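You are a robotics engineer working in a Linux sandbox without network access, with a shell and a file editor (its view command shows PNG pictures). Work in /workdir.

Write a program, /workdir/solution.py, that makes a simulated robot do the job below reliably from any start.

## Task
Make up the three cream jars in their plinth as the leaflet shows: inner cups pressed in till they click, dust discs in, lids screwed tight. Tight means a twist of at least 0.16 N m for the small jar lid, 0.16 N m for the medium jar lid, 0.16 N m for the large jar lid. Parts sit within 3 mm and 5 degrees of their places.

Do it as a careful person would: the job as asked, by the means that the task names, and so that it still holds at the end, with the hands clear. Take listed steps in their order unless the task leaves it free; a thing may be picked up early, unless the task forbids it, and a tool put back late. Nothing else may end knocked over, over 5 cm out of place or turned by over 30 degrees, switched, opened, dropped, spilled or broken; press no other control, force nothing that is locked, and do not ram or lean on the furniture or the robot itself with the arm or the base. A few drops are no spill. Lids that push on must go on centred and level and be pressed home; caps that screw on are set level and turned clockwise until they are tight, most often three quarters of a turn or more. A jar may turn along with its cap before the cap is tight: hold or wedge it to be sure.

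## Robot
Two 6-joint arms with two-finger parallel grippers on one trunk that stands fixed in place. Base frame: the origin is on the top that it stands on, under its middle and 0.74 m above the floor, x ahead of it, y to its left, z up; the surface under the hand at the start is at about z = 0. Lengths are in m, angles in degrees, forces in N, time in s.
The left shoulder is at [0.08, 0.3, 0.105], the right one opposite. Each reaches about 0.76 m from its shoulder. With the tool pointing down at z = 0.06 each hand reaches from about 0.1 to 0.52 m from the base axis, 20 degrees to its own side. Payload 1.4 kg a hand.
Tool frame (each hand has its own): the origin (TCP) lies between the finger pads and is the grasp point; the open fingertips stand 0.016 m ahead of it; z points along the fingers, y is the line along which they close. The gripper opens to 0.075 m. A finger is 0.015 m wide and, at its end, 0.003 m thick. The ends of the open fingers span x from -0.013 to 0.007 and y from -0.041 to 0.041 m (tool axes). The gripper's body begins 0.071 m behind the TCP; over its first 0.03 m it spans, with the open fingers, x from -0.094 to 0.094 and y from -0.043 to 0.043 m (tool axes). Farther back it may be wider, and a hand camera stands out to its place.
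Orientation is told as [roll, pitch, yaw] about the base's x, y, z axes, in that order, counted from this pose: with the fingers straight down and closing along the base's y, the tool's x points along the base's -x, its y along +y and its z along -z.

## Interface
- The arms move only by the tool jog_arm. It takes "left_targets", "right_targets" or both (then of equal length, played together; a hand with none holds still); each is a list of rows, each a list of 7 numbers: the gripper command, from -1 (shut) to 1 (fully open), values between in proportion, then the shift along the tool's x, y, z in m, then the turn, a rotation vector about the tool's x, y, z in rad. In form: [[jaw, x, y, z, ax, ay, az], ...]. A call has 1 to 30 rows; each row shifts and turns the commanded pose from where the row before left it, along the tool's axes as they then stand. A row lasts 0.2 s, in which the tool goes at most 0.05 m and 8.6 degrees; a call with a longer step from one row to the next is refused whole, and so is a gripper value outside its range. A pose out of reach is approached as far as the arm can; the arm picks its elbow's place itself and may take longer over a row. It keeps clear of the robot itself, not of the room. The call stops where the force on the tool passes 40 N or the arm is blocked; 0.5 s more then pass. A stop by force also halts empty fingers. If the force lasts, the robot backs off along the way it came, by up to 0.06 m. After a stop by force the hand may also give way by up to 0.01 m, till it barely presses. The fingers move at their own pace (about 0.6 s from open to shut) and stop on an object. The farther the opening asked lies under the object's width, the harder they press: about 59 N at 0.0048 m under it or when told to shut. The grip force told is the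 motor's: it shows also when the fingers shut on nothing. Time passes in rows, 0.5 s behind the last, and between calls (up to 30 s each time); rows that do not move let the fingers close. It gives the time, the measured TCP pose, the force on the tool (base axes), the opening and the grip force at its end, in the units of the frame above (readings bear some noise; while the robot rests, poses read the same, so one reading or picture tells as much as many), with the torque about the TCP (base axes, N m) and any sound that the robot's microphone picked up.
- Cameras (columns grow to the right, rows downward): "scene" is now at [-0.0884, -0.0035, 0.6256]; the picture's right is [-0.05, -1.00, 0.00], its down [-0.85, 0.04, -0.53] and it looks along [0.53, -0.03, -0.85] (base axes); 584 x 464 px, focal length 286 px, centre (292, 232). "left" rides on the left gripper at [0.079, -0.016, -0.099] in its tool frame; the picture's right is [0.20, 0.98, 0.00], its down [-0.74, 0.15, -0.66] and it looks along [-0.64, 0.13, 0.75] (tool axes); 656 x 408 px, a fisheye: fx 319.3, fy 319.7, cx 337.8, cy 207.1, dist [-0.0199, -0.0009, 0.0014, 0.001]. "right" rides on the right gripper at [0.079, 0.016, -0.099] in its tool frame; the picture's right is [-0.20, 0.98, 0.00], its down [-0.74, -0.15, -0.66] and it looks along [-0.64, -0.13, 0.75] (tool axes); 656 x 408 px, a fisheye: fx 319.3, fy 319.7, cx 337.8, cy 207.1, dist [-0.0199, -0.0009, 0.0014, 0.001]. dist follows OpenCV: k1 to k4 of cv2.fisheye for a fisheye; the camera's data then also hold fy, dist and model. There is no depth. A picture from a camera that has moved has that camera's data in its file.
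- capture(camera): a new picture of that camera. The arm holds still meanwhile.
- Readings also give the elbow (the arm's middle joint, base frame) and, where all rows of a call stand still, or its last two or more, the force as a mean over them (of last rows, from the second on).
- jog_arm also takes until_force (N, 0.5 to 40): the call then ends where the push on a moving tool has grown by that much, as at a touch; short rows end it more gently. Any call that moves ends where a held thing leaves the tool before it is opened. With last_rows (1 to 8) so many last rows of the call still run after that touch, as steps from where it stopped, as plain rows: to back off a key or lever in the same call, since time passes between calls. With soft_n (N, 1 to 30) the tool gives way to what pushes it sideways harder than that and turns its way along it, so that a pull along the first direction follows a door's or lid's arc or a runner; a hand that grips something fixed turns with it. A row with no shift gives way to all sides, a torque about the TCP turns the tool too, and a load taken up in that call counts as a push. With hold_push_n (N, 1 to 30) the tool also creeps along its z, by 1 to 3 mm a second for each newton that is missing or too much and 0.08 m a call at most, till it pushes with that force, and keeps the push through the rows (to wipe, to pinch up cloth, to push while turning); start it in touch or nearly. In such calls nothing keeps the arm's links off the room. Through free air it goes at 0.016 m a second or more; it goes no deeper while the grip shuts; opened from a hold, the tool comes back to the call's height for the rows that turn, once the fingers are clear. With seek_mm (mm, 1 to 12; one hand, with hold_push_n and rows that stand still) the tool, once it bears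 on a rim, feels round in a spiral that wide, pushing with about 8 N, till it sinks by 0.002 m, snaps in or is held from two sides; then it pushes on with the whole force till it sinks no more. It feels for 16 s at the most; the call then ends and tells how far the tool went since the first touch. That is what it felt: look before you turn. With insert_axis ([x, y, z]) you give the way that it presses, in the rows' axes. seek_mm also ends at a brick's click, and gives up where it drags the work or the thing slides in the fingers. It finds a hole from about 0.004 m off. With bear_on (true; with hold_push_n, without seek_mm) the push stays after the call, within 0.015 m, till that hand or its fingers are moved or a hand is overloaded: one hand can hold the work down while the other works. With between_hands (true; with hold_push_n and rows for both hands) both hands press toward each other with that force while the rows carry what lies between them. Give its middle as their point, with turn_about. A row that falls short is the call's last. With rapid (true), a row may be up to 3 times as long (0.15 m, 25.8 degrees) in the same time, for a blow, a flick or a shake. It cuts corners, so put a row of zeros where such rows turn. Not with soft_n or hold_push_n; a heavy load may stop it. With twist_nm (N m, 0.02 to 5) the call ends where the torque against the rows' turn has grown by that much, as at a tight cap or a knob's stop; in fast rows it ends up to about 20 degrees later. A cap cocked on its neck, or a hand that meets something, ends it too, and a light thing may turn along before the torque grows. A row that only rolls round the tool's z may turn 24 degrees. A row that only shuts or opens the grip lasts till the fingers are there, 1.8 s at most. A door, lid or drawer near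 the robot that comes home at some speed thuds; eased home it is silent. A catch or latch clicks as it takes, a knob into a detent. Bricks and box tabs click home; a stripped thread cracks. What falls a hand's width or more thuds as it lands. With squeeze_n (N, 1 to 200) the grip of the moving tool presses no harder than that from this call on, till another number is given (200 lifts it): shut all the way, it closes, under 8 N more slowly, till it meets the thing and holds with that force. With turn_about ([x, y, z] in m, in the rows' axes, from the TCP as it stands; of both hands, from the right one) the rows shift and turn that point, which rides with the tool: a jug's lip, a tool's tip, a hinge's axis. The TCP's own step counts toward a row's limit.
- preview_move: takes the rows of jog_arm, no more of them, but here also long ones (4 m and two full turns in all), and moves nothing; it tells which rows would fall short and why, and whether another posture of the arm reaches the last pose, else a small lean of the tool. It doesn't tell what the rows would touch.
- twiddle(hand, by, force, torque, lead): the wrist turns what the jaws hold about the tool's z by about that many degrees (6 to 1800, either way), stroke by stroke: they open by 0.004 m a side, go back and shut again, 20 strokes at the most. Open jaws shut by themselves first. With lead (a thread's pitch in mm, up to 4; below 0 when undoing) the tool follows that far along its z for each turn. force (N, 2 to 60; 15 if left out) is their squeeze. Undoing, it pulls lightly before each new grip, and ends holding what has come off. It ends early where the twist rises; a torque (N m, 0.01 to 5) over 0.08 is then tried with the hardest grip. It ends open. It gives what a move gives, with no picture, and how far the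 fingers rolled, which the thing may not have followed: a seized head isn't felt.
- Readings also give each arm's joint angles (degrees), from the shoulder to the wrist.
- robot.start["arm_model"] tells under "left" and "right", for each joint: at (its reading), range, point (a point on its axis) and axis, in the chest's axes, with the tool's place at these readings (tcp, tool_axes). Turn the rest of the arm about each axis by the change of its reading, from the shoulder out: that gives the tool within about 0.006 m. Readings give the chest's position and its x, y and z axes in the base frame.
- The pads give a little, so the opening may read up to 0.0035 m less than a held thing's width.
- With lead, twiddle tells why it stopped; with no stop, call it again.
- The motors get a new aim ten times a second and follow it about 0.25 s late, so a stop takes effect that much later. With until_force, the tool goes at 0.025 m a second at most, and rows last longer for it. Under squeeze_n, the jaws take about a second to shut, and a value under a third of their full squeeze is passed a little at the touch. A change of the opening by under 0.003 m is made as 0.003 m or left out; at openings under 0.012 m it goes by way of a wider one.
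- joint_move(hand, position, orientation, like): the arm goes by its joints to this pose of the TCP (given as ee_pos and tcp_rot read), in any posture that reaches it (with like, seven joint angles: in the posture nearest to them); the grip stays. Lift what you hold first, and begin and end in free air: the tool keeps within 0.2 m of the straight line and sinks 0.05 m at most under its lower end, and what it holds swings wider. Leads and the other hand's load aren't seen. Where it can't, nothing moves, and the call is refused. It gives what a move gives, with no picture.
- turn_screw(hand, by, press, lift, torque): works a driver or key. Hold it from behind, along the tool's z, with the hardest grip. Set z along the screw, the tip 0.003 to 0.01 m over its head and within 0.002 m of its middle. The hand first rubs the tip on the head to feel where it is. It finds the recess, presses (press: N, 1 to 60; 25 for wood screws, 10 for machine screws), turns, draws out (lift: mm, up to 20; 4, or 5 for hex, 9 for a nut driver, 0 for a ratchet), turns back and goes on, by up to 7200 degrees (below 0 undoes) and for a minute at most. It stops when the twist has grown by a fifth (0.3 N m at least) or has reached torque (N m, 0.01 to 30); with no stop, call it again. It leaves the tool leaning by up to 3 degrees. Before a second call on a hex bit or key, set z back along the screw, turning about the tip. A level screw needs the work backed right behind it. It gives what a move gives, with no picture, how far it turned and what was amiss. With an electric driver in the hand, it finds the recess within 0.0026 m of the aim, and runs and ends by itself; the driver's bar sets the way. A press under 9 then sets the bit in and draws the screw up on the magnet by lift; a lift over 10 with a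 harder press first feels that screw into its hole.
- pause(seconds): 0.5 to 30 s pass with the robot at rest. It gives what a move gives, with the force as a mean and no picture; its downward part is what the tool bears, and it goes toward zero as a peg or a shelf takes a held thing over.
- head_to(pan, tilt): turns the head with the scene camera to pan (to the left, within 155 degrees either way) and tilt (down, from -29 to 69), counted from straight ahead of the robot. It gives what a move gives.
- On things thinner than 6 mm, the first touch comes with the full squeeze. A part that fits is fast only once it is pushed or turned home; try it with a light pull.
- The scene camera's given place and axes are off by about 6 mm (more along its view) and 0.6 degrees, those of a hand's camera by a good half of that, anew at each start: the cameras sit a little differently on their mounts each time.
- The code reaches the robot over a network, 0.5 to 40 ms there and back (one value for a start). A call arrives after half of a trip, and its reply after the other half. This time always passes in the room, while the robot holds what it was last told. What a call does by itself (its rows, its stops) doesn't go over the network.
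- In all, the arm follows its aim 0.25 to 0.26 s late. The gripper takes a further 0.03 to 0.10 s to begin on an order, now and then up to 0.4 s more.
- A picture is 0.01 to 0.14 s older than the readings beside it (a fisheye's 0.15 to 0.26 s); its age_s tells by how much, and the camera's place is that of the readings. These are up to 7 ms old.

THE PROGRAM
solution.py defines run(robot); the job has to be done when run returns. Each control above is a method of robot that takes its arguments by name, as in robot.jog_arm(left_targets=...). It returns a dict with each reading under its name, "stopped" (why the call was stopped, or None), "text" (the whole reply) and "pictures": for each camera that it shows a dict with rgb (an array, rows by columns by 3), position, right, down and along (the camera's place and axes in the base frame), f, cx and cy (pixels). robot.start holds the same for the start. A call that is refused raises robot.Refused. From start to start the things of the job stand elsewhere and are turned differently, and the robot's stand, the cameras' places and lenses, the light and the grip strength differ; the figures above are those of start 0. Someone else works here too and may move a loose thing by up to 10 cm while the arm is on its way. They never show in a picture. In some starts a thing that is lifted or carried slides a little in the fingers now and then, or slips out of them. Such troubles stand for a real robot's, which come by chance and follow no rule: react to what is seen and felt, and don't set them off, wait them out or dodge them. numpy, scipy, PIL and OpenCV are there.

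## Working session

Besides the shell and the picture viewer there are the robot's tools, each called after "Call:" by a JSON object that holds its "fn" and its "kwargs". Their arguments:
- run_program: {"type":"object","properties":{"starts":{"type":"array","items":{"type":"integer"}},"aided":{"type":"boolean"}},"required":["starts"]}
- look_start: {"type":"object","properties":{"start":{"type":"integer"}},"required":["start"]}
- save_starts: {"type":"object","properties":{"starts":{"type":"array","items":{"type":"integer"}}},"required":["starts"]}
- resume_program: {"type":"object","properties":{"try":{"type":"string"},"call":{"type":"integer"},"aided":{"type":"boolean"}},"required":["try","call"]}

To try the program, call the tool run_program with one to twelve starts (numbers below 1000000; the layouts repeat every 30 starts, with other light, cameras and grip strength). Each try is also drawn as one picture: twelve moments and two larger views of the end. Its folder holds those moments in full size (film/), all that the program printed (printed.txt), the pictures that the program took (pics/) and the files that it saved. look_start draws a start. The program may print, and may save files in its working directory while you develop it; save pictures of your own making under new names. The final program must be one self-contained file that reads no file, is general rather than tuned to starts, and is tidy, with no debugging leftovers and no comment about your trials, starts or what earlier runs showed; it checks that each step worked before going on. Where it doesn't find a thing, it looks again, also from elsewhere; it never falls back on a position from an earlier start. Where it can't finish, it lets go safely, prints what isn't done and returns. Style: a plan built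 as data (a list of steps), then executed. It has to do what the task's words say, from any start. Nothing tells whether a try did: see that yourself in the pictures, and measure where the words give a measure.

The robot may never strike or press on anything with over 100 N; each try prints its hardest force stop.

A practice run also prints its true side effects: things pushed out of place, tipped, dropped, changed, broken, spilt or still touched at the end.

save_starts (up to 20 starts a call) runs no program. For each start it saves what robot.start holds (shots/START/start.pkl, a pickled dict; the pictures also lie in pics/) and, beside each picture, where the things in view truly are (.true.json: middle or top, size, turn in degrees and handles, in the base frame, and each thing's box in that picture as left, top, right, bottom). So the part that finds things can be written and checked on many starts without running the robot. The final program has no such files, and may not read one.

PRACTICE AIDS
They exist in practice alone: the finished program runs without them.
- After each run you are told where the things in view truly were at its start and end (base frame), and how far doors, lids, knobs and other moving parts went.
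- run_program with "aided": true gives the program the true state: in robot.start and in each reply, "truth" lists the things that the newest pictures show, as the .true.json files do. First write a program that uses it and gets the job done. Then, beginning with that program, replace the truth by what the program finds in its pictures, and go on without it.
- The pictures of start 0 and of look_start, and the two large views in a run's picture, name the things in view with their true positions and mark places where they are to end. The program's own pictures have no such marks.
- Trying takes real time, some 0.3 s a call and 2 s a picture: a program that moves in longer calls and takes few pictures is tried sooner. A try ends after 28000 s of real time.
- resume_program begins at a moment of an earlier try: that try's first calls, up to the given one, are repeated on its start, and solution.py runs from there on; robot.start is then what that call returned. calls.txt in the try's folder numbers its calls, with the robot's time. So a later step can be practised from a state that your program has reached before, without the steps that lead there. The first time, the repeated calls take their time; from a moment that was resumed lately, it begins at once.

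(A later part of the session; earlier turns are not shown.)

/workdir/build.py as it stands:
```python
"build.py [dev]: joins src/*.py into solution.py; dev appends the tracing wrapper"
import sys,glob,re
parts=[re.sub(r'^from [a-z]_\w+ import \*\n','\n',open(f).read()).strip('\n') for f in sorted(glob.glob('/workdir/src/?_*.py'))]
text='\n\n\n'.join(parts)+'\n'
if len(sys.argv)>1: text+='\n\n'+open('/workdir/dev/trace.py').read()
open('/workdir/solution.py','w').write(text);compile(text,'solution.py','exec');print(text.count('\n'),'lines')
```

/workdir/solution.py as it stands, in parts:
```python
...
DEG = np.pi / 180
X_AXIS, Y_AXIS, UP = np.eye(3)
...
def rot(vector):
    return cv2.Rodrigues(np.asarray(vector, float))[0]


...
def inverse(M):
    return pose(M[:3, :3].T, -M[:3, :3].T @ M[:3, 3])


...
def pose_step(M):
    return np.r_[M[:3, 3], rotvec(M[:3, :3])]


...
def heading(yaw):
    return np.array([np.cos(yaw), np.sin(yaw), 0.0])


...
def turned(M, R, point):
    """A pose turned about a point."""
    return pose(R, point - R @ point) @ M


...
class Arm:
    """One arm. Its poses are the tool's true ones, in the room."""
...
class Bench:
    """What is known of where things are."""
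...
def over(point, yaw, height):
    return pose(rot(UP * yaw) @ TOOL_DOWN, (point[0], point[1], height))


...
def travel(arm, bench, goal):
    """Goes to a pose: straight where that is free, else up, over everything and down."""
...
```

```bash
cd /workdir && cat src/j_steps.py dev/trace.py dev/lg.sh /tmp/p1.py
```

```text
from i_cell import *
# ---------------------------------------------------------------- the steps

PRESSES = (12, 18, 24, 28, 30, 30, 30, 30, 30)     # N, asked in turn of a press on a cup
SCREW_PUSH = 10                                    # N
TWIST = 0.26                                       # N m over the thread's own friction


def find_bench(cell):
    """Finds the plinth, and the parts roughly."""
    bench, data = cell.bench, cell.robot.start["pictures"]["scene"]
    plinth = find_plinth(Picture(data, camera_pose(data)))
    for pan, pitch in ((0, 58), (0, 66), (20, 55), (-20, 55)):
        if plinth is None:
            cell.robot.head_to(pan=pan, tilt=pitch)
            plinth = find_plinth(cell.scene())
    if plinth is None:
        raise Trouble("the plinth is nowhere to be seen")
    bench.plinth, bench.board = plinth, plinth @ pose(p=(BOARD_SHIFT, 0, -PLINTH_TOP))
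    cell.overview()


def calibrate(cell, arm):
    """Learns where an arm's fingers and camera truly are."""
    fingers = arm.chain.finger_views or study_fingers(arm, cell.robot.start["pictures"][arm.side])
    for goal in calibration_poses(arm, cell.bench):
        if arm.leaned(goal) is not None:
            cell.go(arm, arm.leaned(goal))
            if not fingers:
                arm.take(cell.robot.pause(seconds=0.5))
                fingers = study_fingers(arm, cell.robot.capture(camera=arm.side)["pictures"][arm.side])
            snap(arm, cell.bench)
    if not fingers or len(arm.chain.views) < CALIBRATION_VIEWS / 2:
        raise Trouble("the hand camera does not make out the fingers and the plinth")


def sight_jar(picture, bench, jar):
    """Finds where a jar stands in its pocket."""
    prior = near(bench.seat(jar), (0.001, 0.001, 0.0003), (0.3 * DEG, 0.3 * DEG, 2 * DEG))
    fit = picture.find(jar.shape, [bench.seat(jar)], 0.003, lambda _: prior, bench.things([jar]))
    if fit.support > 0.45 and fit.count > 20:
        jar.pose = fit.pose


def line_up(cell, arm, yaw):
    """Brings the held part just over its entry, by what the hand camera shows of both."""
    bench, part = cell.bench, arm.held
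    entry = ENTRY[part.kind](part)

    def above(rise):
        tool = tool_at_seat(bench, part, arm.grip, yaw, entry + rise)
        return arm.leaned(tool, carry(tool, arm.grip[:3, 3]))

    cell.go(arm, above(0.022))
    for attempt in range(5):
        picture, seen = cell.see_hold(arm)
        if part.kind != "jar":
            sight_jar(picture, bench, bench.stack(part)[0])
        goal = above(0.003)
        if not seen or goal is None or angle(arm.grip[:3, 2], -UP) > 10 * DEG:
            raise Trouble("it has slid askew in the fingers")
        shift, turn = arm.miss(goal, arm.grip[:3, 3])
        if attempt and np.hypot(*shift[:2]) < 0.0005 + 0.0002 * attempt and turn < 1.5 * DEG:
            return
        if not attempt:
            arm.settle(above(0.018), 0.0015, arm.grip[:3, 3], 0.004, tries=2)
            arm.glide(goal, 0.3)
        arm.settle(goal, 0.0005, arm.grip[:3, 3], tries=6)


def height_over_seat(bench, part, place):
    return place[2, 3] - bench.seat(part)[2, 3]


def lower(cell, arm, feel):
    """Lets the held part down with a light push; tells whether it went in."""
    part, axis = arm.held, list(-arm.grip[:3, 2])
    slack = {"jar": 0.004, "cup": part.height - 0.016, "disc": 0.003, "lid": 0.0065}[part.kind]
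    options = {"seek_mm": 3} if feel else {}
    arm.still(int(ENTRY[part.kind](part) / 0.002) + 5, hold_push_n=4, insert_axis=axis, **options)
    if height_over_seat(cell.bench, part, arm.tool @ arm.grip) > slack and not feel:
        arm.still(6, hold_push_n=6, insert_axis=axis)
    arm.check_hold()
    return height_over_seat(cell.bench, part, arm.tool @ arm.grip) < slack


def sight_seated(cell, arm, part):
    """Looks at a part on its seat; gives how high over it and how tilted it is, or None."""
    bench, picture = cell.bench, snap(arm, cell.bench)
    seat = bench.seat(part)
    spins = [0.0]
    if part.kind == "disc":
        spins = np.arange(0, 180, 15) * DEG if part.pose is None else [bearing(seat[:3, :3].T @ part.pose[:3, 0])]
    guesses = [seat @ pose(rot(UP * spin), UP * rise) for spin in spins for rise in (0, 0.004)]
    fit = picture.find(part.shape, guesses, 0.003, lambda guess: near(guess, (0.002, 0.002, 0.004), 3 * DEG),
                       bench.things([part]))
    if fit.support < 0.45 or np.linalg.norm(fit.pose[:2, 3] - seat[:2, 3]) > 0.003:
        return None
    part.pose = fit.pose
    return height_over_seat(bench, part, fit.pose), tilt(fit.pose)


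def sits_right(cell, arm, part):
    """Looks whether a part is on its seat, and notes it if so."""
    seen = sight_seated(cell, arm, part)
    most = {"jar": 0.002, "cup": 0.012, "disc": 0.0022, "lid": 0.0065}[part.kind]
    if seen is not None and seen[0] < most and seen[1] < 4.5 * DEG:
        part.home, part.trace = True, None
        if part.kind == "jar":
            part.pose = cell.bench.seat(part)
    return part.home


def put_in(cell, part):
    """Fetches a part and sets it on its seat. A lid is started on its thread."""
    seat = cell.bench.seat(part)[:3, 3]
    if part.trace is not None and np.linalg.norm(part.trace[:2] - seat[:2]) < 0.03:
        arm = cell.look_over(seat)
        if arm and sits_right(cell, arm, part):
            return
    arm = cell.fetch(part)
    snaps = arm.snaps
    for attempt in range(4):
        option = seating(arm, cell.bench, part, arm.grip)
        if option is None:
            raise Trouble("its place is out of reach")
        line_up(cell, arm, option[1])
        if lower(cell, arm, feel=attempt >= 2):
            break
        arm.draw(backed(arm.tool, 0.015))
    else:
        raise Trouble("it does not go in")
    if part.kind == "lid":
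        stroke(cell, arm, part)
        arm.ease()
    cell.release(arm)
    part.trace, part.clicked = part.middle, arm.snaps > snaps
    arm.spread(OPEN)
    if not sits_right(cell, arm, part):
        raise Trouble("it does not sit right")


def worker_for(cell, part, height):
    """The arm that best works upright over a part's jar, and the yaws at which it can."""
    bench, jar = cell.bench, cell.bench.stack(part)[0]
    options = [(arm, roll_range(arm, jar.pose[:3, 3], height)) for arm in cell.arms]
    arm, yaws = max(options, key=lambda option: len(option[1]) + 8 * (option[0] is cell.nearest_hand(jar.middle)))
    if len(yaws) < 6:
        raise Trouble("its place is out of reach")
    return arm, yaws


def press_home(cell, cup):
    """Presses on a cup's flange with the fingertips, harder and harder, till it clicks."""
    bench, jar = cell.bench, cell.bench.stack(cup)[0]
    top = bench.seat(cup)[2, 3] + cup.height
    arm, yaws = worker_for(cell, cup, top + TIP + 0.008)
    yaw = min(yaws[2:-2], key=lambda other: abs(wrap(other - yaw_of(arm.tool))))
    snaps = arm.snaps
    cell.go(arm, arm.leaned(over(jar.pose[:3, 3], yaw, cup.pose[2, 3] + cup.height + TIP + 0.02)))
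    sight_jar(snap(arm, bench), bench, jar)
    arm.spread(2 * cup.half - 0.0175)
    goal = over(jar.pose[:3, 3], yaw, cup.pose[2, 3] + cup.height + TIP + 0.004)
    arm.glide(goal, 0.4)
    arm.settle(goal, 0.0007, UP * TIP)
    arm.still(4, hold_push_n=6)
    for push in PRESSES[:2] if cup.clicked else PRESSES:
        arm.still(3, hold_push_n=push)
        if arm.snaps > snaps:
            cup.clicked = True
            break
    arm.ease()
    withdraw(arm, 0.012, 0.012)
    arm.spread(OPEN)
    seen = sight_seated(cell, arm, cup)
    if not cup.clicked or seen is None or seen[0] > 0.0025:
        raise Trouble("it has not clicked home")


def stroke(cell, arm, lid, step=5 * DEG, most=np.inf):
    """Turns the held lid clockwise as far as the wrist goes; gives the turn and whether the twist rose."""
    axis, start = cell.bench.stack(lid)[0].pose[:3, 3], arm.tool
    centred = shifted(start, (axis - carry(start, arm.grip[:3, 3])) * (1, 1, 0))
    reads = []
    for turn in np.arange(step, min(most, 230 * DEG), step):
        joints = arm.joints_for(turned(centred, rot(-UP * turn), axis))
        if arm.chain.room(joints) < JOINT_MARGIN:
            break
        reads.append(arm.chain.read(joints))
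    before = arm.joints[5]
    stopped = bool(reads) and arm.follow(reads, hold_push_n=SCREW_PUSH, twist_nm=TWIST)["stopped"]
    return arm.joints[5] - before, bool(stopped) and "torque" in stopped


def regrip(cell, arm, lid, yaw):
    """Rolls the open hand to a yaw round the lid and shuts it there."""
    axis, height = cell.bench.stack(lid)[0].pose[:3, 3], lid.pose[2, 3] + lid.tips + TIP
    here = over(axis, yaw_of(arm.tool), height)
    arm.glide(here, 0.4)
    turn = wrap(yaw - arm.azimuth(axis)) - wrap(yaw_of(here) - arm.azimuth(axis))
    marks = [turned(here, rot(UP * turn * share), axis) for share in np.linspace(0, 1, 2 + int(abs(turn) / (7.5 * DEG)))[1:]]
    arm.follow([arm.chain.read(arm.joints_for(mark)) for mark in marks])
    arm.settle(marks[-1], 0.0008, UP * TIP, tries=6)
    arm.shut(lid.squeeze)
    if abs(arm.opening - lid.width) > 0.005:
        raise Trouble("the fingers did not shut on it")
    arm.grip = inverse(hold_pose(lid, 0.0))


def screw_tight(cell, lid):
    """Turns a lid stroke by stroke, pressing it down, till the twist rises with the lid on its seat."""
    bench, jar = cell.bench, cell.bench.stack(lid)[0]
    arm, yaws = worker_for(cell, lid, lid.pose[2, 3] + lid.tips + TIP + 0.002)
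    yaw = min(yaws, key=lambda other: abs(wrap(other - yaw_of(arm.tool))))
    cell.go(arm, arm.leaned(over(jar.pose[:3, 3], yaw, lid.pose[2, 3] + lid.height + TIP + 0.016)))
    sight_jar(snap(arm, bench), bench, jar)
    arm.spread(lid.width + 0.016)
    tight, total = False, 0.0
    try:
        arm.glide(over(jar.pose[:3, 3], yaw, lid.pose[2, 3] + lid.tips + TIP), 0.4)
        for _ in range(20):
            regrip(cell, arm, lid, yaws[0])
            turn, stopped = stroke(cell, arm, lid)
            for _ in range(6):
                if stopped and not tight:
                    more, stopped = stroke(cell, arm, lid, 2 * DEG)
                    turn, tight = turn + more, stopped and more < 20 * DEG
            arm.ease()
            arm.spread(lid.width + 0.016)
            total += turn
            lid.pose = shifted(lid.pose, -UP * np.clip(turn / (2 * np.pi) * 0.003, 0, max(0, height_over_seat(bench, lid, lid.pose))))
            if tight or total > 1000 * DEG:
                break
    finally:
        arm.spread(lid.width + 0.016)
        withdraw(arm, lid.height - lid.tips + 0.004)
    arm.spread(OPEN)
    seen = sight_seated(cell, arm, lid)
    if not tight or seen is None or seen[0] > 0.002 or seen[1] > 4 * DEG:
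        raise Trouble("it is not tight on its seat")


def clear_hands(cell):
    for arm in cell.arms:
        park(arm, cell.bench)


# ---------------------------------------------------------------- the plan

ATTEMPTS = 6
# Large parts go in first, so that none can fall into a wider jar; lids go on where fewest stand beside.
LEAFLET_STEPS = [("jar", (2, 1, 0), [("put in the {}", put_in)]),
                 ("cup", (2, 1, 0), [("put in the {}", put_in), ("press the {} home", press_home)]),
                 ("disc", (2, 1, 0), [("put in the {}", put_in)]),
                 ("lid", (0, 1, 2), [("put on the {}", put_in), ("screw the {} tight", screw_tight)])]


@dataclass
class Step:
    name: str
    action: object
    arguments: tuple = ()
    needs: tuple = ()        # names of the steps that must be done first


def make_plan(cell):
    plan = [Step("find the plinth", find_bench)]
    plan += [Step(f"calibrate the {arm.side} arm", calibrate, (arm,), (plan[0].name,)) for arm in cell.arms]
    last = dict.fromkeys(range(len(SIZES)), tuple(step.name for step in plan))
    for kind, sizes, actions in LEAFLET_STEPS:
        for size, (words, action) in itertools.product(sizes, actions):
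            part = cell.bench.parts[kind, size]
            plan.append(Step(words.format(part.name), action, (part,), last[size]))
            last[size] = (plan[-1].name,)
    return plan + [Step("take the hands clear", clear_hands)]


def carry_out(cell, step):
    """Tries a step until it has worked; tells whether it has."""
    for attempt in range(ATTEMPTS):
        try:
            if attempt > 1 and step.needs:
                cell.check_plinth()
            step.action(cell, *step.arguments)
            return True
        except (Trouble, cell.robot.Refused) as trouble:
            print(f"{step.name}: {trouble}")
            cell.let_go()
    return False


def run(robot):
    cell, done = Cell(robot), set()
    plan = make_plan(cell)
    for step in plan:
        if done.issuperset(step.needs) and carry_out(cell, step):
            done.add(step.name)
    left = [step.name for step in plan if step.name not in done]
    print("Not done: " + "; ".join(left) if left else "All three jars are made up.")
# ======== development tracing (not part of the final program)
import time as _time, traceback as _tb, pickle as _pk, os as _os
np.set_printoptions(precision=1, suppress=True, linewidth=250)
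_S = np.r_[[1e3] * 3, [1 / DEG] * 3]
_LOG = open('log.txt', 'w', buffering=1)
class _R:
    def __init__(s, robot, most=5000): s._r, s.n, s.most, s.start, s.Refused, s.truth, s.t = robot, 0, most, robot.start, robot.Refused, {}, 0
    def __getattr__(s, k):
        f = getattr(s._r, k)
        def g(*a, **kw):
            s.n += 1
            if s.n > s.most or _time.time() - _T0 > 3600: raise SystemExit('too many calls')
            r = f(*a, **kw); s.t = r.get('time', s.t)
            s.truth.update({t['name']: t for t in r.get('truth') or []})
            ex = [l for l in r['text'].split('\n') if l.startswith('heard')]
            if r.get('stopped') or ex: _L('   !', k, r.get('stopped'), ex, {a: b for a, b in kw.items() if 'targets' not in a})
            return r
        return g
def _L(*a): print(_rb.n, '%.0f' % _rb.t, *a, file=_LOG)
def _wrap(name, after, owner=None):
    old = getattr(owner, name) if owner else globals()[name]
    def new(*a, **k):
        try: r = old(*a, **k)
        except Trouble as e: _L(' ', name, 'TROUBLE', e); raise
        after(r, *a, **k); return r
    setattr(owner, name, new) if owner else globals().__setitem__(name, new)
def _st(arm):
    r, s = arm.reply, arm.side
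    return f"{s[0]} p{arm.tool[:3, 3] * 1e3} q6 {arm.joints[5] / DEG:.0f} room {arm.chain.room(arm.joints) / DEG:.0f} F{r.get(s + '_mean force') or r[s + '_ft_force']} M{r[s + '_moment'][2]} w{arm.opening * 1e3:.1f}"
def _pp(p): return p.name + (' None' if p.pose is None else f' {p.middle * 1e3} t{tilt(p.pose) / DEG:.0f}')
def _tt(p):
    t = _rb.truth.get(p.name)
    return '' if not t else f" TRUE {np.array(t['centre']) * 1e3} t{t['tilt']} y{t['yaw']} {t['foot_top_z']}"
_last = {}
_find = Picture.find
def _f(s, shape, *a, **k):
    r = _find(s, shape, *a, **k); _last[id(shape)] = r; _last['pic'] = s; return r
Picture.find = _f
def _sup(shape): r = _last.get(id(shape)); return '' if r is None else f's{r.support:.2f}/{r.count}'
def _show(shape, name):
    pic, fit = _last['pic'], _last[id(shape)]
    im = cv2.resize(np.uint8(pic.rgb), None, fx=2, fy=2, interpolation=cv2.INTER_CUBIC)
    for p in pic.edges(shape, fit.pose)[1]: cv2.circle(im, tuple(np.int32(((p + .5) * 2 - .5) * 8)), 6, (0, 255, 255), -1, cv2.LINE_AA, 3)
    cv2.imwrite(f'v{_rb.n:04d}_{name}.jpg', im[..., ::-1])
_wrap('survey', lambda r, pic, b, loose, *a: _L('  survey', [p.name[0] + p.kind for p in r], 'none', [p.name[0] + p.kind for p in loose if p.pose is None]))
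_wrap('overview', lambda r, c: _L(' overview', '; '.join(_pp(p) for p in c.bench.loose() if not p.sure)), Cell)
_wrap('choose', lambda r, c, p, s: _L('  choose', _pp(p), [a.side for a in s], r and (r.arm.side, 'pitch %.0f' % (angle(r.hold[:3, 2], -UP) / DEG), r.opening)), Cell)
_wrap('poise', lambda r, c, p, g: _L('  poise', r, _pp(p), _sup(p.shape), _tt(p)), Cell)
_wrap('shut', lambda r, a, s: _L('  shut', _st(a)), Arm)
_wrap('settle', lambda r, a, g, w, pt=(0, 0, 0), *x, **k: r or _L('  unsettled', a.miss(g, pt)[0] * 1e3, '%.1f' % (a.miss(g)[1] / DEG)), Arm)
_wrap('study_grip', lambda r, a, pic: (_L('  grip', r, _sup(a.held.shape), a.grip[:3, 3] * 1e3, a.grip[:2, 2] / DEG, 'w%.1f' % (a.opening * 1e3)), _last[id(a.held.shape)].support < .55 and _show(a.held.shape, 'grip')))
_wrap('sight_jar', lambda r, pic, b, j: _L('  jar', _sup(j.shape), pose_step(inverse(b.seat(j)) @ j.pose) * _S))
_wrap('anchor', lambda r, a, b, *x: _L('   plinth', _sup(PLINTH), 'views', len(a.chain.views), pose_step(inverse(b.plinth) @ a.trim @ b.plinth) * _S))
_wrap('move_plinth', lambda r, b, p: _L('  PLINTH MOVED', p[:3, 3] * 1e3, bearing(p[:3, 0]) / DEG), Bench)
_wrap('line_up', lambda r, c, a, y: _L('  lined', (a.tool @ a.grip)[:3, 3] * 1e3 - c.bench.seat(a.held)[:3, 3] * 1e3, 'tilt %.1f' % (tilt(a.tool @ a.grip) / DEG), _st(a)))
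_wrap('lower', lambda r, c, a, **k: _L('  lower', r, k, (a.tool @ a.grip)[:3, 3] * 1e3 - c.bench.seat(a.held)[:3, 3] * 1e3, _st(a)))
_wrap('sight_seated', lambda r, c, a, p: (_L('  seated', r and 'h%.1f t%.1f' % (r[0] * 1e3, r[1] / DEG), _sup(p.shape), _tt(p)), _last[id(p.shape)].support < .55 and _show(p.shape, 'seated')))
_wrap('stroke', lambda r, c, a, l, *x, **k: _L('  stroke %.0f' % (r[0] / DEG), r[1], _st(a), 'off', (a.tool[:2, 3] - c.bench.stack(l)[0].pose[:2, 3]) * 1e3))
_wrap('set_down', lambda r, c, a, t: _L('  set down', _st(a)), Cell)
_wrap('calibrate', lambda r, c, a: _L(' errors', a.chain.errors[:6] * _S, a.chain.errors[6:12] / DEG, a.chain.errors[12:] * _S))
_wrap('study_fingers', lambda r, a, d: _L(' fingers', r, _sup(hand_shape(round(a.opening, 4)))))
_still = Arm.still
def _s(a, n, **k):
    r = _still(a, n, **k)
    if k.get('hold_push_n', 0) > 6: _L('  push', k['hold_push_n'], _st(a))
    return r
Arm.still = _s
_wrap('ease', lambda r, a: _L('  eased', _st(a)), Arm)
_wrap('release', lambda r, c, a, *x: _L('  released', _st(a)), Cell)
_wrap('lose', lambda r, a: None, Arm)
_wrap('take', lambda r, c, p, g: None, Cell)
_carry = carry_out
def carry_out(cell, step):
    _L('STEP', step.name); r = _carry(cell, step); _L('DONE' if r else 'FAILED', step.name, 'real %.0f' % (_time.time() - _T0)); return r
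_run = run
def run(robot):
    global _rb, _T0
    _T0 = _time.time(); _rb = _R(robot)
    try: _run(_rb)
    except BaseException: _tb.print_exc(file=_LOG); print(_tb.format_exc()[-600:])
    print('calls', _rb.n, 'time %.0f' % _rb.t, 'real %.0f' % (_time.time() - _T0))
#!/bin/bash
# lg.sh run from to [width]: a log between two call numbers, without the plinth lines
awk -v a=$2 -v b=$3 '$1>=a && $1<=b' /workdir/runs/$1/log.txt | grep -v "   plinth" | cut -c1-${4:-170}
import re
def sub(f, old, new, n=1):
    p='/workdir/src/'+f; s=open(p).read()
    assert s.count(old)>=1, (f, old)
    assert n!=1 or s.count(old)==1, (f, old, s.count(old))
    open(p,'w').write(s.replace(old,new))
```

View /workdir/start0/pics/000_scene.png

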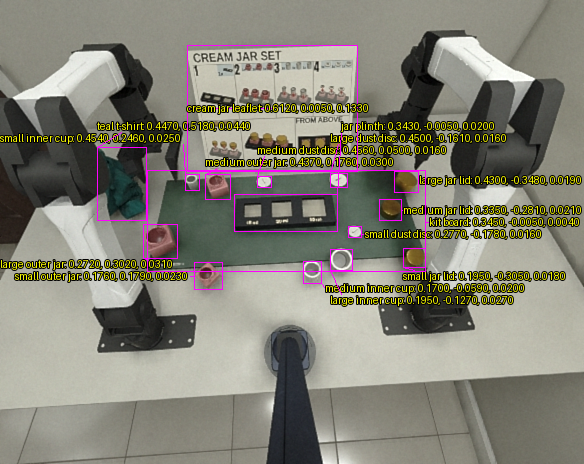

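```bash
cd /workdir && ls runs | tail -30; ls runs/015_start6 | head -30; for s in 0 2 3 5 6 7 19 22; do echo "== $s"; cut -c1-150 runs/015_start$s/printed.txt | head -24; done
```

```text
005_start8
006_start11
006_start22
006_start23
007_start3
008_start9
009_start9
010_start9
011_start9
012_start9
013_start9
014_start9
015_start0
015_start1
015_start19
015_start2
015_start22
015_start23
015_start3
015_start4
015_start5
015_start6
015_start7
015_start9
016_start0
016_start6
017_start0
018_start0
019_start1
019_start6
calls.txt
film
film.png
log.txt
pics
printed.txt
solution.py
v0936_grip.jpg
v0939_grip.jpg
v1304_grip.jpg
v1312_grip.jpg
v1320_grip.jpg
== 0
put in the large outer jar: the fingers met something on the way down
put in the large outer jar: the fingers met something on the way down
put in the large outer jar: it would not sit square in the hand
put in the large outer jar: it would not sit square in the hand
put in the large outer jar: it would not sit square in the hand
put in the large outer jar: it would not sit square in the hand
put on the small jar lid: the fingers met something on the way down
put on the small jar lid: the fingers met something on the way down
Not done: put in the large outer jar; put in the large inner cup; press the large inner cup home; put in the large dust disc; put on the large jar lid
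calls 1520 time 1731 real 2064
== 2
put in the medium outer jar: it slipped out of the fingers
put in the small inner cup: it does not sit right
put in the small inner cup: it does not sit right
press the small inner cup home: it has not clicked home
press the small inner cup home: it has not clicked home
press the small inner cup home: it has not clicked home
press the small inner cup home: it has not clicked home
press the small inner cup home: it has not clicked home
press the small inner cup home: it has not clicked home
put in the medium dust disc: it does not go in
put in the medium dust disc: it does not go in
put on the large jar lid: it does not sit right
Not done: press the small inner cup home; put in the small dust disc; put on the small jar lid; screw the small jar lid tight
calls 1394 time 1817 real 2421
== 3
put in the small dust disc: the fingers met something on the way down
put in the small dust disc: the fingers met something on the way down
put in the small dust disc: the fingers met something on the way down
put in the small dust disc: the fingers met something on the way down
put in the small dust disc: no hand can get at it
put in the small dust disc: the fingers met something on the way down
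Not done: put in the small dust disc; put on the small jar lid; screw the small jar lid tight
calls 992 time 1252 real 1666
== 5
put in the medium outer jar: the fingers met something on the way down
put in the medium outer jar: it is never where it was seen
put in the medium outer jar: it is never where it was seen
put in the medium outer jar: it is never where it was seen
put in the medium outer jar: it is never where it was seen
put in the medium outer jar: it is never where it was seen
put in the small dust disc: it does not sit right
put in the small dust disc: it does not sit right
put in the small dust disc: it does not sit right
put in the small dust disc: it does not sit right
put in the small dust disc: it does not sit right
put in the small dust disc: it does not sit right
Not done: put in the medium outer jar; put in the medium inner cup; press the medium inner cup home; put in the medium dust disc; put in the small dus
calls 1196 time 1636 real 1804
== 6
put in the large outer jar: the fingers met something on the way down
put in the large outer jar: the fingers met something on the way down
put in the large outer jar: it would not sit square in the hand
put in the large outer jar: it would not sit square in the hand
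put in the large outer jar: it would not sit square in the hand
put in the large outer jar: it would not sit square in the hand
put in the medium outer jar: the fingers met something on the way down
put in the small inner cup: no hand can get at it
put in the small inner cup: no hand can get at it
put in the small inner cup: no hand can get at it
put in the small inner cup: no hand can get at it
put in the small inner cup: no hand can get at it
put in the small inner cup: no hand can get at it
Not done: put in the large outer jar; put in the large inner cup; press the large inner cup home; put in the small inner cup; press the small inner cu
calls 1371 time 1556 real 1803
== 7
put in the large outer jar: it slipped out of the fingers
put in the medium dust disc: it does not sit right
put in the small dust disc: the fingers met something on the way down
put in the small dust disc: a place is out of reach
put in the small dust disc: a place is out of reach
put in the small dust disc: a place is out of reach
put in the small dust disc: a place is out of reach
put in the small dust disc: a place is out of reach
Not done: put in the small dust disc; put on the small jar lid; screw the small jar lid tight
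calls 1010 time 1248 real 1651
== 19
find the plinth: the arm met something on its way
find the plinth: the hand met something on its way
find the plinth: the hand met something on its way
find the plinth: the hand met something on its way
find the plinth: the hand met something on its way
find the plinth: the hand met something on its way
take the hands clear: the hand met something on its way
take the hands clear: the hand met something on its way
take the hands clear: the hand met something on its way
take the hands clear: the hand met something on its way
take the hands clear: the hand met something on its way
take the hands clear: the hand met something on its way
Not done: find the plinth; calibrate the left arm; calibrate the right arm; put in the large outer jar; put in the medium outer jar; put in the small 
calls 13 time 21 real 19
== 22
put in the medium inner cup: the fingers met something on the way down
put in the medium inner cup: it is never where it was seen
put in the medium inner cup: the fingers met something on the way down
put in the medium inner cup: a place is out of reach
put in the medium inner cup: a place is out of reach
put in the medium inner cup: a place is out of reach
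put in the small dust disc: it does not sit right
put in the small dust disc: it does not sit right
put in the small dust disc: it does not sit right
put in the small dust disc: it does not sit right
put on the small jar lid: it has slid askew in the fingers
put on the small jar lid: it has slid askew in the fingers
put on the small jar lid: it has slid askew in the fingers
put on the small jar lid: it has slid askew in the fingers
put on the small jar lid: it has slid askew in the fingers
put on the small jar lid: it has slid askew in the fingers
Not done: put in the medium inner cup; press the medium inner cup home; put in the medium dust disc; put on the small jar lid; screw the small jar lid
calls 1648 time 2060 real 2455
```

```bash
cd /workdir && dev/lg.sh 015_start6 1 330 190 | grep -v unsettled | head -120
```

```text
3 8  overview small outer jar [ 94.8 101.7  17.3] t1; medium outer jar [471.4  57.8  25.6] t6; large outer jar [376.4 178.3  38.6] t13; small inner cup [255.5  33.3  25.3] t1; medium inner c
3 8 DONE find the plinth real 36
3 8 STEP calibrate the left arm
3 8  fingers True s0.79/82
28 48  errors [-14.4   2.   -3.5   0.7  -0.9   0.9] [-0.1  0.5 -0.6 -5.1 -1.6  0.4] [-6.5 -0.3  5.2  0.  -0.4  0.1]
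28 48 DONE calibrate the left arm real 67
28 48 STEP calibrate the right arm
28 48  fingers True s0.88/93
53 81  errors [19.4 -0.5 -5.1 -0.3 -0.8  0.4] [-0.   0.4 -0.2  2.8 -0.7 -2. ] [-4.   4.4  4.8 -0.1 -0.1 -0.2]
53 81 DONE calibrate the right arm real 92
53 81 STEP put in the large outer jar
53 81   choose large outer jar [376.4 178.3  38.6] t13 ['right'] ('right', 'pitch 8', 0.075)
57 85   survey ['ljar'] none []
57 85   choose large outer jar [382.1 180.2  31.2] t0 ['right'] ('left', 'pitch 0', 0.075)
57 85   choose large outer jar [382.1 180.2  31.2] t0 ['right'] ('left', 'pitch 0', 0.075)
62 101   survey ['ljar'] none []
62 101   choose large outer jar [381.7 180.3  31.5] t0 ['right'] ('left', 'pitch 0', 0.075)
65 103   poise True large outer jar [381.8 179.9  30.9] t0 s0.75/102  TRUE [377. 177.  31.] t0 y-18.0 [0.008, 0.054]
74 111   take TROUBLE the fingers met something on the way down
76 113   choose large outer jar [381.8 179.9  30.9] t0 ['right'] ('left', 'pitch 0', 0.075)
79 117   survey ['ljar'] none []
79 117   choose large outer jar [381.4 179.9  31.5] t0 ['right'] ('left', 'pitch 0', 0.075)
82 120   poise True large outer jar [381.2 179.8  31.2] t0 s0.74/97  TRUE [377. 177.  31.] t0 y-18.0 [0.008, 0.054]
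91 130   shut l p[382.5 178.8  46.2] q6 -82 room 21 F[1.25, -0.54, -0.42] M-0.02 w57.8
94 132   grip True s0.72/82 [ 1.5  0.2 38.7] [-0.1 -0.2] w57.8
99 138   grip True s0.61/74 [ 0.8  0.1 39.3] [0.3 0.2] w57.8
99 138   survey ['sdisc', 'sjar'] none []
107 152   released l p[162.6  44.2  84.7] q6 -88 room 17 F[-0.7, 2.3, -1.6] M0.0 w73.7
107 152   set down l p[162.6  44.2  84.7] q6 -88 room 17 F[-0.7, 2.3, -1.6] M0.0 w73.7
107 152   choose large outer jar [163.5  43.6  22.6] t0 ['right'] ('right', 'pitch 0', 0.075)
114 171   survey ['ljar', 'sdisc', 'scup', 'mcup'] none []
114 171   choose large outer jar [164.1  45.7  22.5] t0 ['right'] ('right', 'pitch 0', 0.075)
117 178   poise True large outer jar [163.9  45.7  22.7] t1 s0.68/93  TRUE [158.  45.  23.] t0 y-70.0 [0.0, 0.046]
126 186   take TROUBLE the fingers met something on the way down
131 195   choose large outer jar [163.9  45.7  22.7] t1 ['right'] ('left', 'pitch 0', 0.075)
135 202   survey ['ljar'] none []
135 202   choose large outer jar [163.6  44.7  22.6] t1 ['right'] ('left', 'pitch 0', 0.075)
138 204   poise True large outer jar [163.7  44.5  22.6] t0 s0.61/84  TRUE [158.  45.  23.] t0 y-70.0 [0.0, 0.046]
144 212   shut l p[164.1  44.2  36.1] q6 -6 room 26 F[0.23, 0.22, 0.93] M-0.02 w57.8
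148 215   grip True s0.64/77 [-0.4  0.1 36.7] [0.2 0.4] w57.8
151 217   grip True s0.69/84 [-0.5  0.3 36.7] [0.3 0.1] w57.8
151 217   survey [] none []
159 225   released l p[165.1  46.   85.8] q6 2 room 15 F[-1.7, 0.7, -1.4] M0.05 w73.7
159 225   set down l p[165.1  46.   85.8] q6 2 room 15 F[-1.7, 0.7, -1.4] M0.05 w73.7
159 225   choose large outer jar [166.   45.   22.6] t0 ['right'] ('left', 'pitch 0', 0.075)
163 228   survey ['ljar'] none []
163 228   choose large outer jar [165.3  46.2  22.2] t0 ['right'] ('left', 'pitch 0', 0.075)
166 230   poise True large outer jar [165.4  47.   22.6] t0 s0.57/80  TRUE [159.  47.  23.] t0 y-60.0 [0.0, 0.046]
175 240   shut l p[165.8  47.2  36. ] q6 3 room 26 F[0.55, -0.22, -0.27] M-0.02 w57.8
179 243   grip True s0.62/79 [-0.7  0.3 36.7] [0.2 0.1] w57.8
182 245   grip True s0.69/83 [-0.6  0.5 36.6] [ 0.1 -0.2] w57.8
182 245   survey ['mcup'] none []
190 253   released l p[163.4  45.4  85. ] q6 2 room 15 F[0.8, -1.3, -1.3] M0.0 w73.7
190 253   set down l p[163.4  45.4  85. ] q6 2 room 15 F[0.8, -1.3, -1.3] M0.0 w73.7
190 253   choose large outer jar [164.5  46.   22.6] t0 ['right'] ('left', 'pitch 0', 0.075)
194 256   survey ['ljar'] none []
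194 256   choose large outer jar [163.1  47.5  22.8] t1 ['right'] ('left', 'pitch 0', 0.075)
197 259   poise True large outer jar [163.1  47.4  22.9] t0 s0.61/82  TRUE [157.  48.  23.] t0 y-61.0 [0.0, 0.046]
205 268   shut l p[163.3  47.8  36.6] q6 2 room 26 F[-0.15, 0.88, -0.23] M0.0 w57.8
209 271   grip True s0.59/75 [-1.1  0.1 37.3] [0.4 0.4] w57.8
212 273   grip True s0.63/78 [-1.1  0.6 37.4] [ 0.3 -0.3] w57.8
212 273   survey ['mcup'] none []
220 281   released l p[164.5  46.6  84.7] q6 2 room 15 F[-0.3, -0.3, -2.0] M0.01 w73.7
220 281   set down l p[164.5  46.6  84.7] q6 2 room 15 F[-0.3, -0.3, -2.0] M0.01 w73.7
220 281   choose large outer jar [164.6  45.5  22.6] t0 ['right'] ('left', 'pitch 0', 0.075)
224 284   survey ['ljar'] none []
224 284   choose large outer jar [162.8  46.4  22.2] t0 ['right'] ('left', 'pitch 0', 0.075)
227 287   poise True large outer jar [162.9  47.   22.5] t0 s0.58/79  TRUE [157.  47.  23.] t0 y-61.0 [0.0, 0.046]
235 296   shut l p[163.4  47.3  37. ] q6 2 room 26 F[-0.29, 0.6, -0.25] M0.02 w57.8
238 298   grip True s0.61/76 [-0.6  0.3 38. ] [-0.1 -0.1] w57.8
241 300   grip True s0.65/78 [-0.8  0.3 38.2] [0. 0.] w57.8
241 300   survey ['mcup'] none []
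249 308   released l p[164.6  45.4  85.3] q6 2 room 15 F[-0.4, 1.6, -1.4] M0.01 w73.7
249 308   set down l p[164.6  45.4  85.3] q6 2 room 15 F[-0.4, 1.6, -1.4] M0.01 w73.7
249 308   choose large outer jar [165.8  45.3  22.6] t0 ['right'] ('left', 'pitch 0', 0.075)
253 312   survey ['ljar'] none []
253 312   choose large outer jar [164.   46.5  22.7] t1 ['right'] ('left', 'pitch 0', 0.075)
256 314   poise True large outer jar [164.   46.2  22.7] t0 s0.58/80  TRUE [158.  47.  23.] t0 y-61.0 [0.0, 0.046]
265 324   shut l p[163.8  45.8  37.9] q6 2 room 26 F[0.39, 0.09, -0.2] M-0.06 w57.8
269 327   grip True s0.64/79 [-0.1  0.4 38.7] [-0.3 -0.1] w57.8
272 329   grip True s0.67/82 [ 0.   0.5 38.6] [-0.3 -0.2] w57.8
272 329   survey ['mcup'] none []
280 337   released l p[164.   47.2  84.3] q6 2 room 16 F[-0.8, 0.5, -1.6] M0.04 w73.7
280 337   set down l p[164.   47.2  84.3] q6 2 room 16 F[-0.8, 0.5, -1.6] M0.04 w73.7
280 337   choose large outer jar [164.3  45.2  22.6] t0 ['right'] ('left', 'pitch 0', 0.075)
284 340   survey ['ljar'] none []
284 340   choose large outer jar [162.9  46.6  22.4] t0 ['right'] ('left', 'pitch 0', 0.075)
287 343   poise True large outer jar [162.8  46.8  22.8] t0 s0.62/85  TRUE [157.  47.  23.] t0 y-61.0 [0.0, 0.046]
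295 352   shut l p[162.4  46.9  36.4] q6 2 room 26 F[0.05, -1.02, -0.04] M0.02 w57.8
299 355   grip True s0.67/81 [-1.4  0.2 36.9] [0.1 0.3] w57.8
302 357   grip True s0.65/79 [-1.3  0.2 36.8] [-0.   0.2] w57.8
302 357   survey [] none []
310 365   released l p[166.3  45.1  85.1] q6 2 room 15 F[-1.0, 1.3, -1.3] M0.0 w73.7
310 365   set down l p[166.3  45.1  85.1] q6 2 room 15 F[-1.0, 1.3, -1.3] M0.0 w73.7
314 371   choose large outer jar [165.8  44.9  22.6] t0 ['right'] ('left', 'pitch 0', 0.075)
318 378   survey ['ljar'] none []
318 378   choose large outer jar [165.3  47.   22.8] t0 ['right'] ('left', 'pitch 0', 0.075)
321 380   poise True large outer jar [165.4  47.1  22.7] t1 s0.60/83  TRUE [159.  47.  23.] t0 y-60.0 [0.0, 0.046]
330 390   shut l p[164.6  48.1  36.1] q6 3 room 26 F[0.09, 0.2, -0.19] M-0.01 w57.8
```

View /workdir/runs/015_start6/film.png

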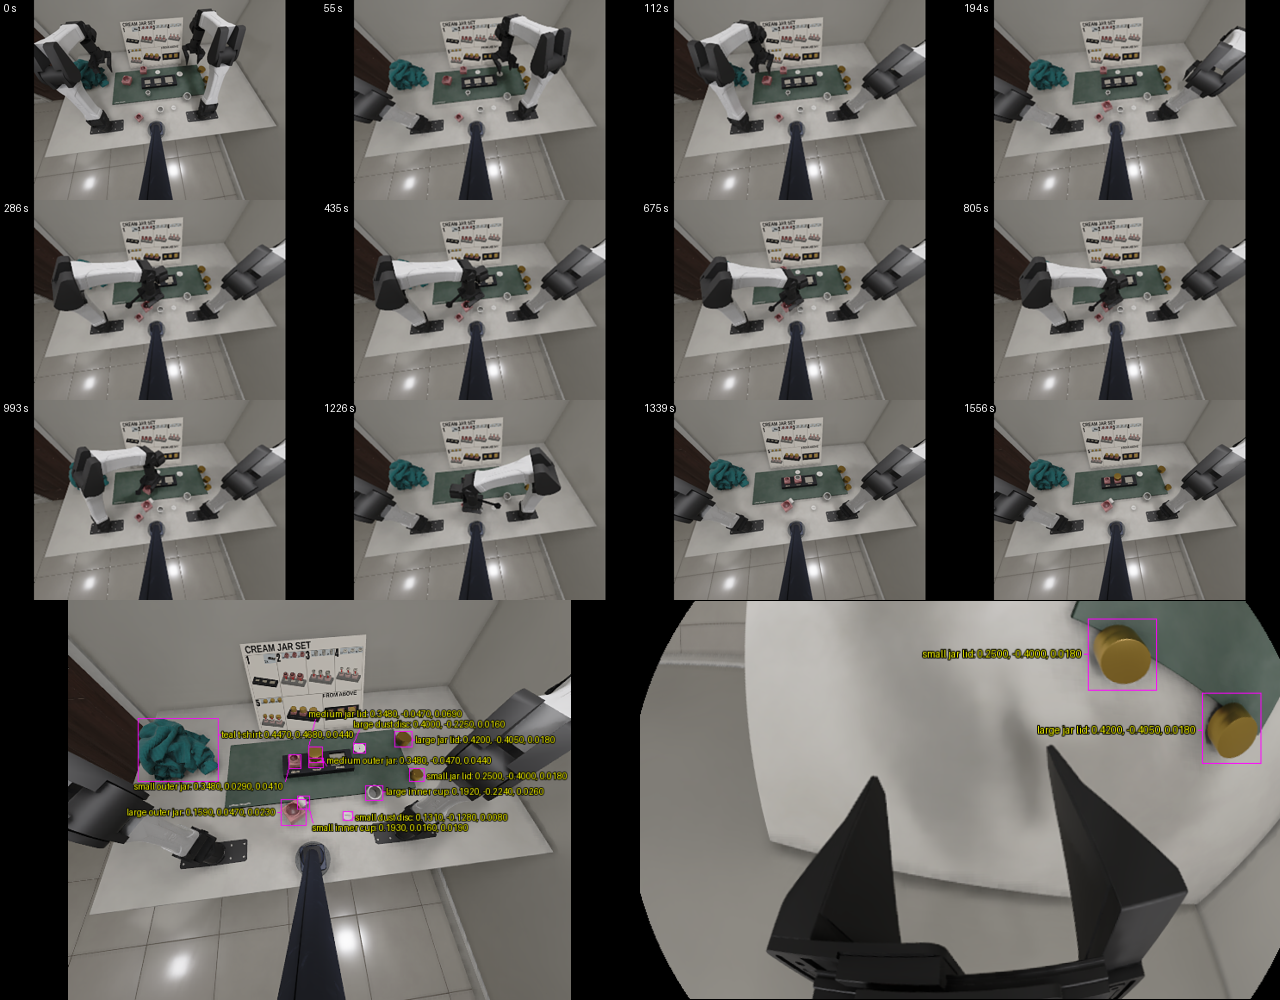

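```bash
cd /workdir && grep -n "small inner cup\|scup\|STEP\|   !" runs/015_start6/log.txt | cut -c1-170 | head -50; ls runs/015_start6/film
```

```text
1:0 0 STEP find the plinth
2:3 8  overview small outer jar [ 94.8 101.7  17.3] t1; medium outer jar [471.4  57.8  25.6] t6; large outer jar [376.4 178.3  38.6] t13; small inner cup [255.5  33.3  25
4:3 8 STEP calibrate the left arm
16:28 48 STEP calibrate the right arm
28:53 81 STEP put in the large outer jar
55:114 171   survey ['ljar', 'sdisc', 'scup', 'mcup'] none []
284:607 655    ! jog_arm stopped in row 1 (left hand): the force on the tool changed by as much as was asked; the commanded pose now lies on the row's line, as far along 
401:859 895 STEP put in the medium outer jar
404:864 905   survey ['scup', 'mjar'] none []
411:880 925   survey ['mjar', 'scup', 'mdisc'] none []
422:907 958    ! jog_arm stopped in row 3 (left hand): the force on the tool changed by as much as was asked; the commanded pose now lies on the row's line, as far along 
423:908 960    ! jog_arm stopped in row 3 (left hand): the force on the tool changed by as much as was asked; the commanded pose now lies on the row's line, as far along 
424:909 961    ! jog_arm stopped in row 3 (left hand): the force on the tool changed by as much as was asked; the commanded pose now lies on the row's line, as far along 
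464:999 1055 STEP put in the small outer jar
515:1129 1205 STEP put in the medium inner cup
540:1184 1268 STEP press the medium inner cup home
546:1196 1282    ! jog_arm None ['heard: snap'] {'hold_push_n': 28}
552:1205 1291 STEP put in the small inner cup
553:1205 1291   choose small inner cup [252.9  31.2  23.7] t0 ['left', 'right'] ('left', 'pitch 0', 0.05)
555:1210 1306   survey ['scup'] none []
556:1210 1306   choose small inner cup [200.9  16.9  17. ] t101 ['left', 'right'] None
557:1210 1306   choose small inner cup [200.9  16.9  17. ] t101 ['left', 'right'] None
560:1213 1312   choose small inner cup [200.9  16.9  17. ] t101 ['left', 'right'] None
561:1215 1317   choose small inner cup [200.9  16.9  17. ] t101 ['left', 'right'] None
564:1218 1323   choose small inner cup [200.9  16.9  17. ] t101 ['left', 'right'] None
565:1220 1328   choose small inner cup [200.9  16.9  17. ] t101 ['left', 'right'] None
568:1223 1334   choose small inner cup [200.9  16.9  17. ] t101 ['left', 'right'] None
569:1225 1339   choose small inner cup [200.9  16.9  17. ] t101 ['left', 'right'] None
572:1228 1346   choose small inner cup [200.9  16.9  17. ] t101 ['left', 'right'] None
573:1230 1351   choose small inner cup [200.9  16.9  17. ] t101 ['left', 'right'] None
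576:1234 1358   choose small inner cup [200.9  16.9  17. ] t101 ['left', 'right'] None
577:1234 1358 FAILED put in the small inner cup real 1497
578:1234 1358 STEP put in the medium dust disc
601:1273 1408 STEP put on the medium jar lid
630:1333 1477 STEP screw the medium jar lid tight
640:1360 1538    ! jog_arm stopped in row 15 (right hand): the torque grew by the amount asked; the commanded pose is now the measured one [] {'hold_push_n': 10, 'twist_n
642:1361 1540    ! jog_arm stopped in row 7 (right hand): the torque grew by the amount asked; the commanded pose is now the measured one [] {'hold_push_n': 10, 'twist_nm
648:1370 1550 STEP take the hands clear
00_0s.png
01_55s.png
02_112s.png
03_194s.png
04_286s.png
05_435s.png
06_675s.png
07_805s.png
08_993s.png
09_1226s.png
10_1339s.png
11_1556s.png
```

```bash
cd /workdir && mkdir -p dev && cat > dev/exp_preview.py <<'EOF'
import pickle, time
def run(robot):
    arm = Arm(robot, 'right'); bench = Bench()
    travel(arm, bench, over(arm.base + 0.25 * heading(0), 0, 0.14))
    out = []
    for z in (0.012, 0.04, 0.075, 0.134):
        for lean in (-24, -12, 0, 12):
            for yaw in range(-120, 121, 20):
                marks = []
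                for r in np.arange(0.25, 0.055, -0.01):
                    g = over(arm.base + r * heading(0), yaw * DEG, z)
                    marks.append(turned(g, rot(np.cross(heading(0), UP) * lean * DEG), g[:3, 3]))
                rows = [[1, *map(float, pose_step(inverse(a) @ b))] for a, b in zip([arm.read] + marks, marks)]
                t = time.time()
                try: text = robot.preview_move(right_targets=rows)
                except robot.Refused as e: text = {'text': 'REFUSED ' + str(e)}
                out.append((z, lean, yaw, {k: v for k, v in text.items() if k != 'pictures'}, time.time() - t))
    pickle.dump(out, open('preview.pkl', 'wb'))
    print(out[30])
EOF
python3 build.py && cat dev/exp_preview.py >> solution.py
```

```text
1951 lines
```

Call:
{"fn": "run_program", "kwargs": {"starts": [0], "aided": true}}

```text
start 0: the program ran to its end; ended at 10 s after 209 calls; force stops 0; side effects: none; picture: runs/020_start0/film.png
truly, at the start (base frame, m): small outer jar middle [0.176, 0.179, 0.023], turned 132.0 degrees; small dust disc middle [0.277, -0.178, 0.016], turned -53.0 degrees; medium outer jar middle [0.437, 0.176, 0.03], turned -159.0 degrees; medium dust disc middle [0.456, 0.05, 0.016], turned -158.0 degrees; large outer jar middle [0.272, 0.302, 0.031], turned -157.0 degrees; large dust disc middle [0.45, -0.161, 0.016], turned -65.0 degrees; small inner cup middle [0.454, 0.246, 0.025], turned 109.0 degrees; small jar lid middle [0.195, -0.305, 0.018], turned -171.0 degrees; medium inner cup middle [0.17, -0.059, 0.02], turned -12.0 degrees; medium jar lid middle [0.335, -0.281, 0.021], turned -90.0 degrees; large inner cup middle [0.195, -0.127, 0.027], turned 0.0 degrees; large jar lid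 middle [0.43, -0.348, 0.019], turned 0.0 degrees; teal t-shirt middle [0.447, 0.518, 0.044], its own corners (two of the hem, then the upper outer ends) [[0.353, 0.509, 0.004], [0.457, 0.537, 0.002], [0.366, 0.389, 0.012], [0.378, 0.577, 0.001]], the middle of its top edge [0.557, 0.485, 0.004], 12% lying open; jar plinth middle [0.343, -0.005, 0.02], turned -90.0 degrees; kit board middle [0.345, -0.005, 0.004], turned -90.0 degrees; cream jar leaflet middle [0.612, 0.005, 0.133], turned -90.0 degrees
truly, at the end (base frame, m): small outer jar middle [0.176, 0.179, 0.023], turned 132.0 degrees; small dust disc middle [0.277, -0.178, 0.016], turned -53.0 degrees; medium outer jar middle [0.437, 0.176, 0.03], turned -159.0 degrees; medium dust disc middle [0.456, 0.05, 0.016], turned -158.0 degrees; large outer jar middle [0.272, 0.302, 0.031], turned -157.0 degrees; large dust disc middle [0.45, -0.161, 0.016], turned -65.0 degrees; small inner cup middle [0.454, 0.246, 0.025], turned 109.0 degrees; small jar lid middle [0.195, -0.305, 0.018], turned -171.0 degrees; medium inner cup middle [0.17, -0.059, 0.02], turned -12.0 degrees; medium jar lid middle [0.335, -0.281, 0.021], turned -90.0 degrees; large inner cup middle [0.195, -0.127, 0.027], turned 0.0 degrees; large jar lid middle [0.43, -0.348, 0.019], turned 0.0 degrees; teal t-shirt middle [0.447, 0.518, 0.044], its own corners (two of the hem, then the upper outer ends) [[0.353, 0.509, 0.004], [0.457, 0.537, 0.002], [0.366, 0.389, 0.012], [0.378, 0.577, 0.001]], the middle of its top edge [0.557, 0.485, 0.004], 12% lying open; jar plinth middle [0.343, -0.005, 0.02], turned -90.0 degrees; kit board middle [0.345, -0.005, 0.004], turned -90.0 degrees; cream jar leaflet middle [0.612, 0.005, 0.133], turned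 -90.0 degrees
 0.023], 'size': [0.042, 0.042, 0.038], 'yaw': 132.0, 'tilt': 9, 'foot_top_z': [0.0, 0.046]}, {'name': 'small dust disc', 'centre': [0.277, -0.178, 0.016], 'size': [0.032, 0.032, 0.016], 'yaw': -53.0, 'tilt': 0, 'foot_top_z': [0.008, 0.024]}, {'name': 'medium outer jar', 'centre': [0.437, 0.176, 0.03], 'size': [0.05, 0.05, 0.043], 'yaw': -159.0, 'tilt': 0, 'foot_top_z': [0.008, 0.051]}, {'name': 'medium dust disc', 'centre': [0.456, 0.05, 0.016], 'size': [0.04, 0.04, 0.016], 'yaw': -158.0, 'tilt': 0, 'foot_top_z': [0.008, 0.024]}, {'name': 'large outer jar', 'centre': [0.272, 0.302, 0.031], 'size': [0.058, 0.058, 0.046], 'yaw': -157.0, 'tilt': 0, 'foot_top_z': [0.008, 0.054]}, {'name': 'large dust disc', 'centre': [0.45, -0.161, 0.016], 'size': [0.048, 0.048, 0.016], 'yaw': -65.0, 'tilt': 0, 'foot_top_z': [0.008, 0.024]}, {'name': 'small inner cup', 'centre': [0.454, 0.246, 0.025], 'size': [0.032, 0.032, 0.034], 'yaw': 109.0, 'tilt': 0, 'foot_top_z': [0.008, 0.043]}, {'name': 'small jar lid', 'centre': [0.195, -0.305, 0.018], 'size': [0.042, 0.042, 0.025], 'yaw': -171.0, 'tilt': 17, 'foot_top_z': [-0.001, 0.037]}, {'name': 'medium inner cup', 'centre': [0.17, -0.059, 0.02], 'size': [0.04, 0.04, 0.04], 'yaw': -12.0, 'tilt': 0, 'foot_top_z': [0.0, 0.04]}, {'name': 'medium jar lid', 'centre': [0.335, -0.281, 0.021], 'size': [0.05, 0.05, 0.025], 'yaw': -90.0, 'tilt': 0, 'foot_top_z': [0.008, 0.033]}, {'name': 'large inner cup', 'centre': [0.195, -0.127, 0.027], 'size': [0.048, 0.048, 0.042], 'yaw': 0.0, 'tilt': 21, 'foot_top_z': [-0.002, 0.055]}, {'name': 'large jar lid', 'centre': [0.43, -0.348, 0.019], 'size': [0.058, 0.058, 0.025], 'yaw': 0.0, 'tilt': 14, 'foot_top_z': [0.0, 0.038]}, {'name': 'teal t-shirt', 'centre': [0.447, 0.518, 0.044], 'corners': [[0.357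, 0.589, 0.003], [0.382, 0.37, 0.007], [0.532, 0.417, 0.002], [0.51, 0.593, 0.061]], 'top_z': 0.144, 'own_corners': [[0.353, 0.509, 0.004], [0.457, 0.537, 0.002], [0.366, 0.389, 0.012], [0.378, 0.577, 0.001]], 'lies_open': 0.12, 'neck': [0.557, 0.485, 0.004]}, {'name': 'jar plinth', 'centre': [0.343, -0.005, 0.02], 'size': [0.256, 0.088, 0.024], 'yaw': -90.0, 'tilt': 0, 'foot_top_z': [0.008, 0.032]}, {'name': 'kit board', 'centre': [0.345, -0.005, 0.004], 'size': [0.67, 0.28, 0.008], 'yaw': -90.0, 'tilt': 0, 'foot_top_z': [0.0, 0.008]}, {'name': 'cream jar leaflet', 'centre': [0.612, 0.005, 0.133], 'size': [0.42, 0.193, 0.265], 'yaw': -90.0, 'tilt': 0, 'foot_top_z': [0.0, 0.265]}]}, 0.1004035472869873)
```

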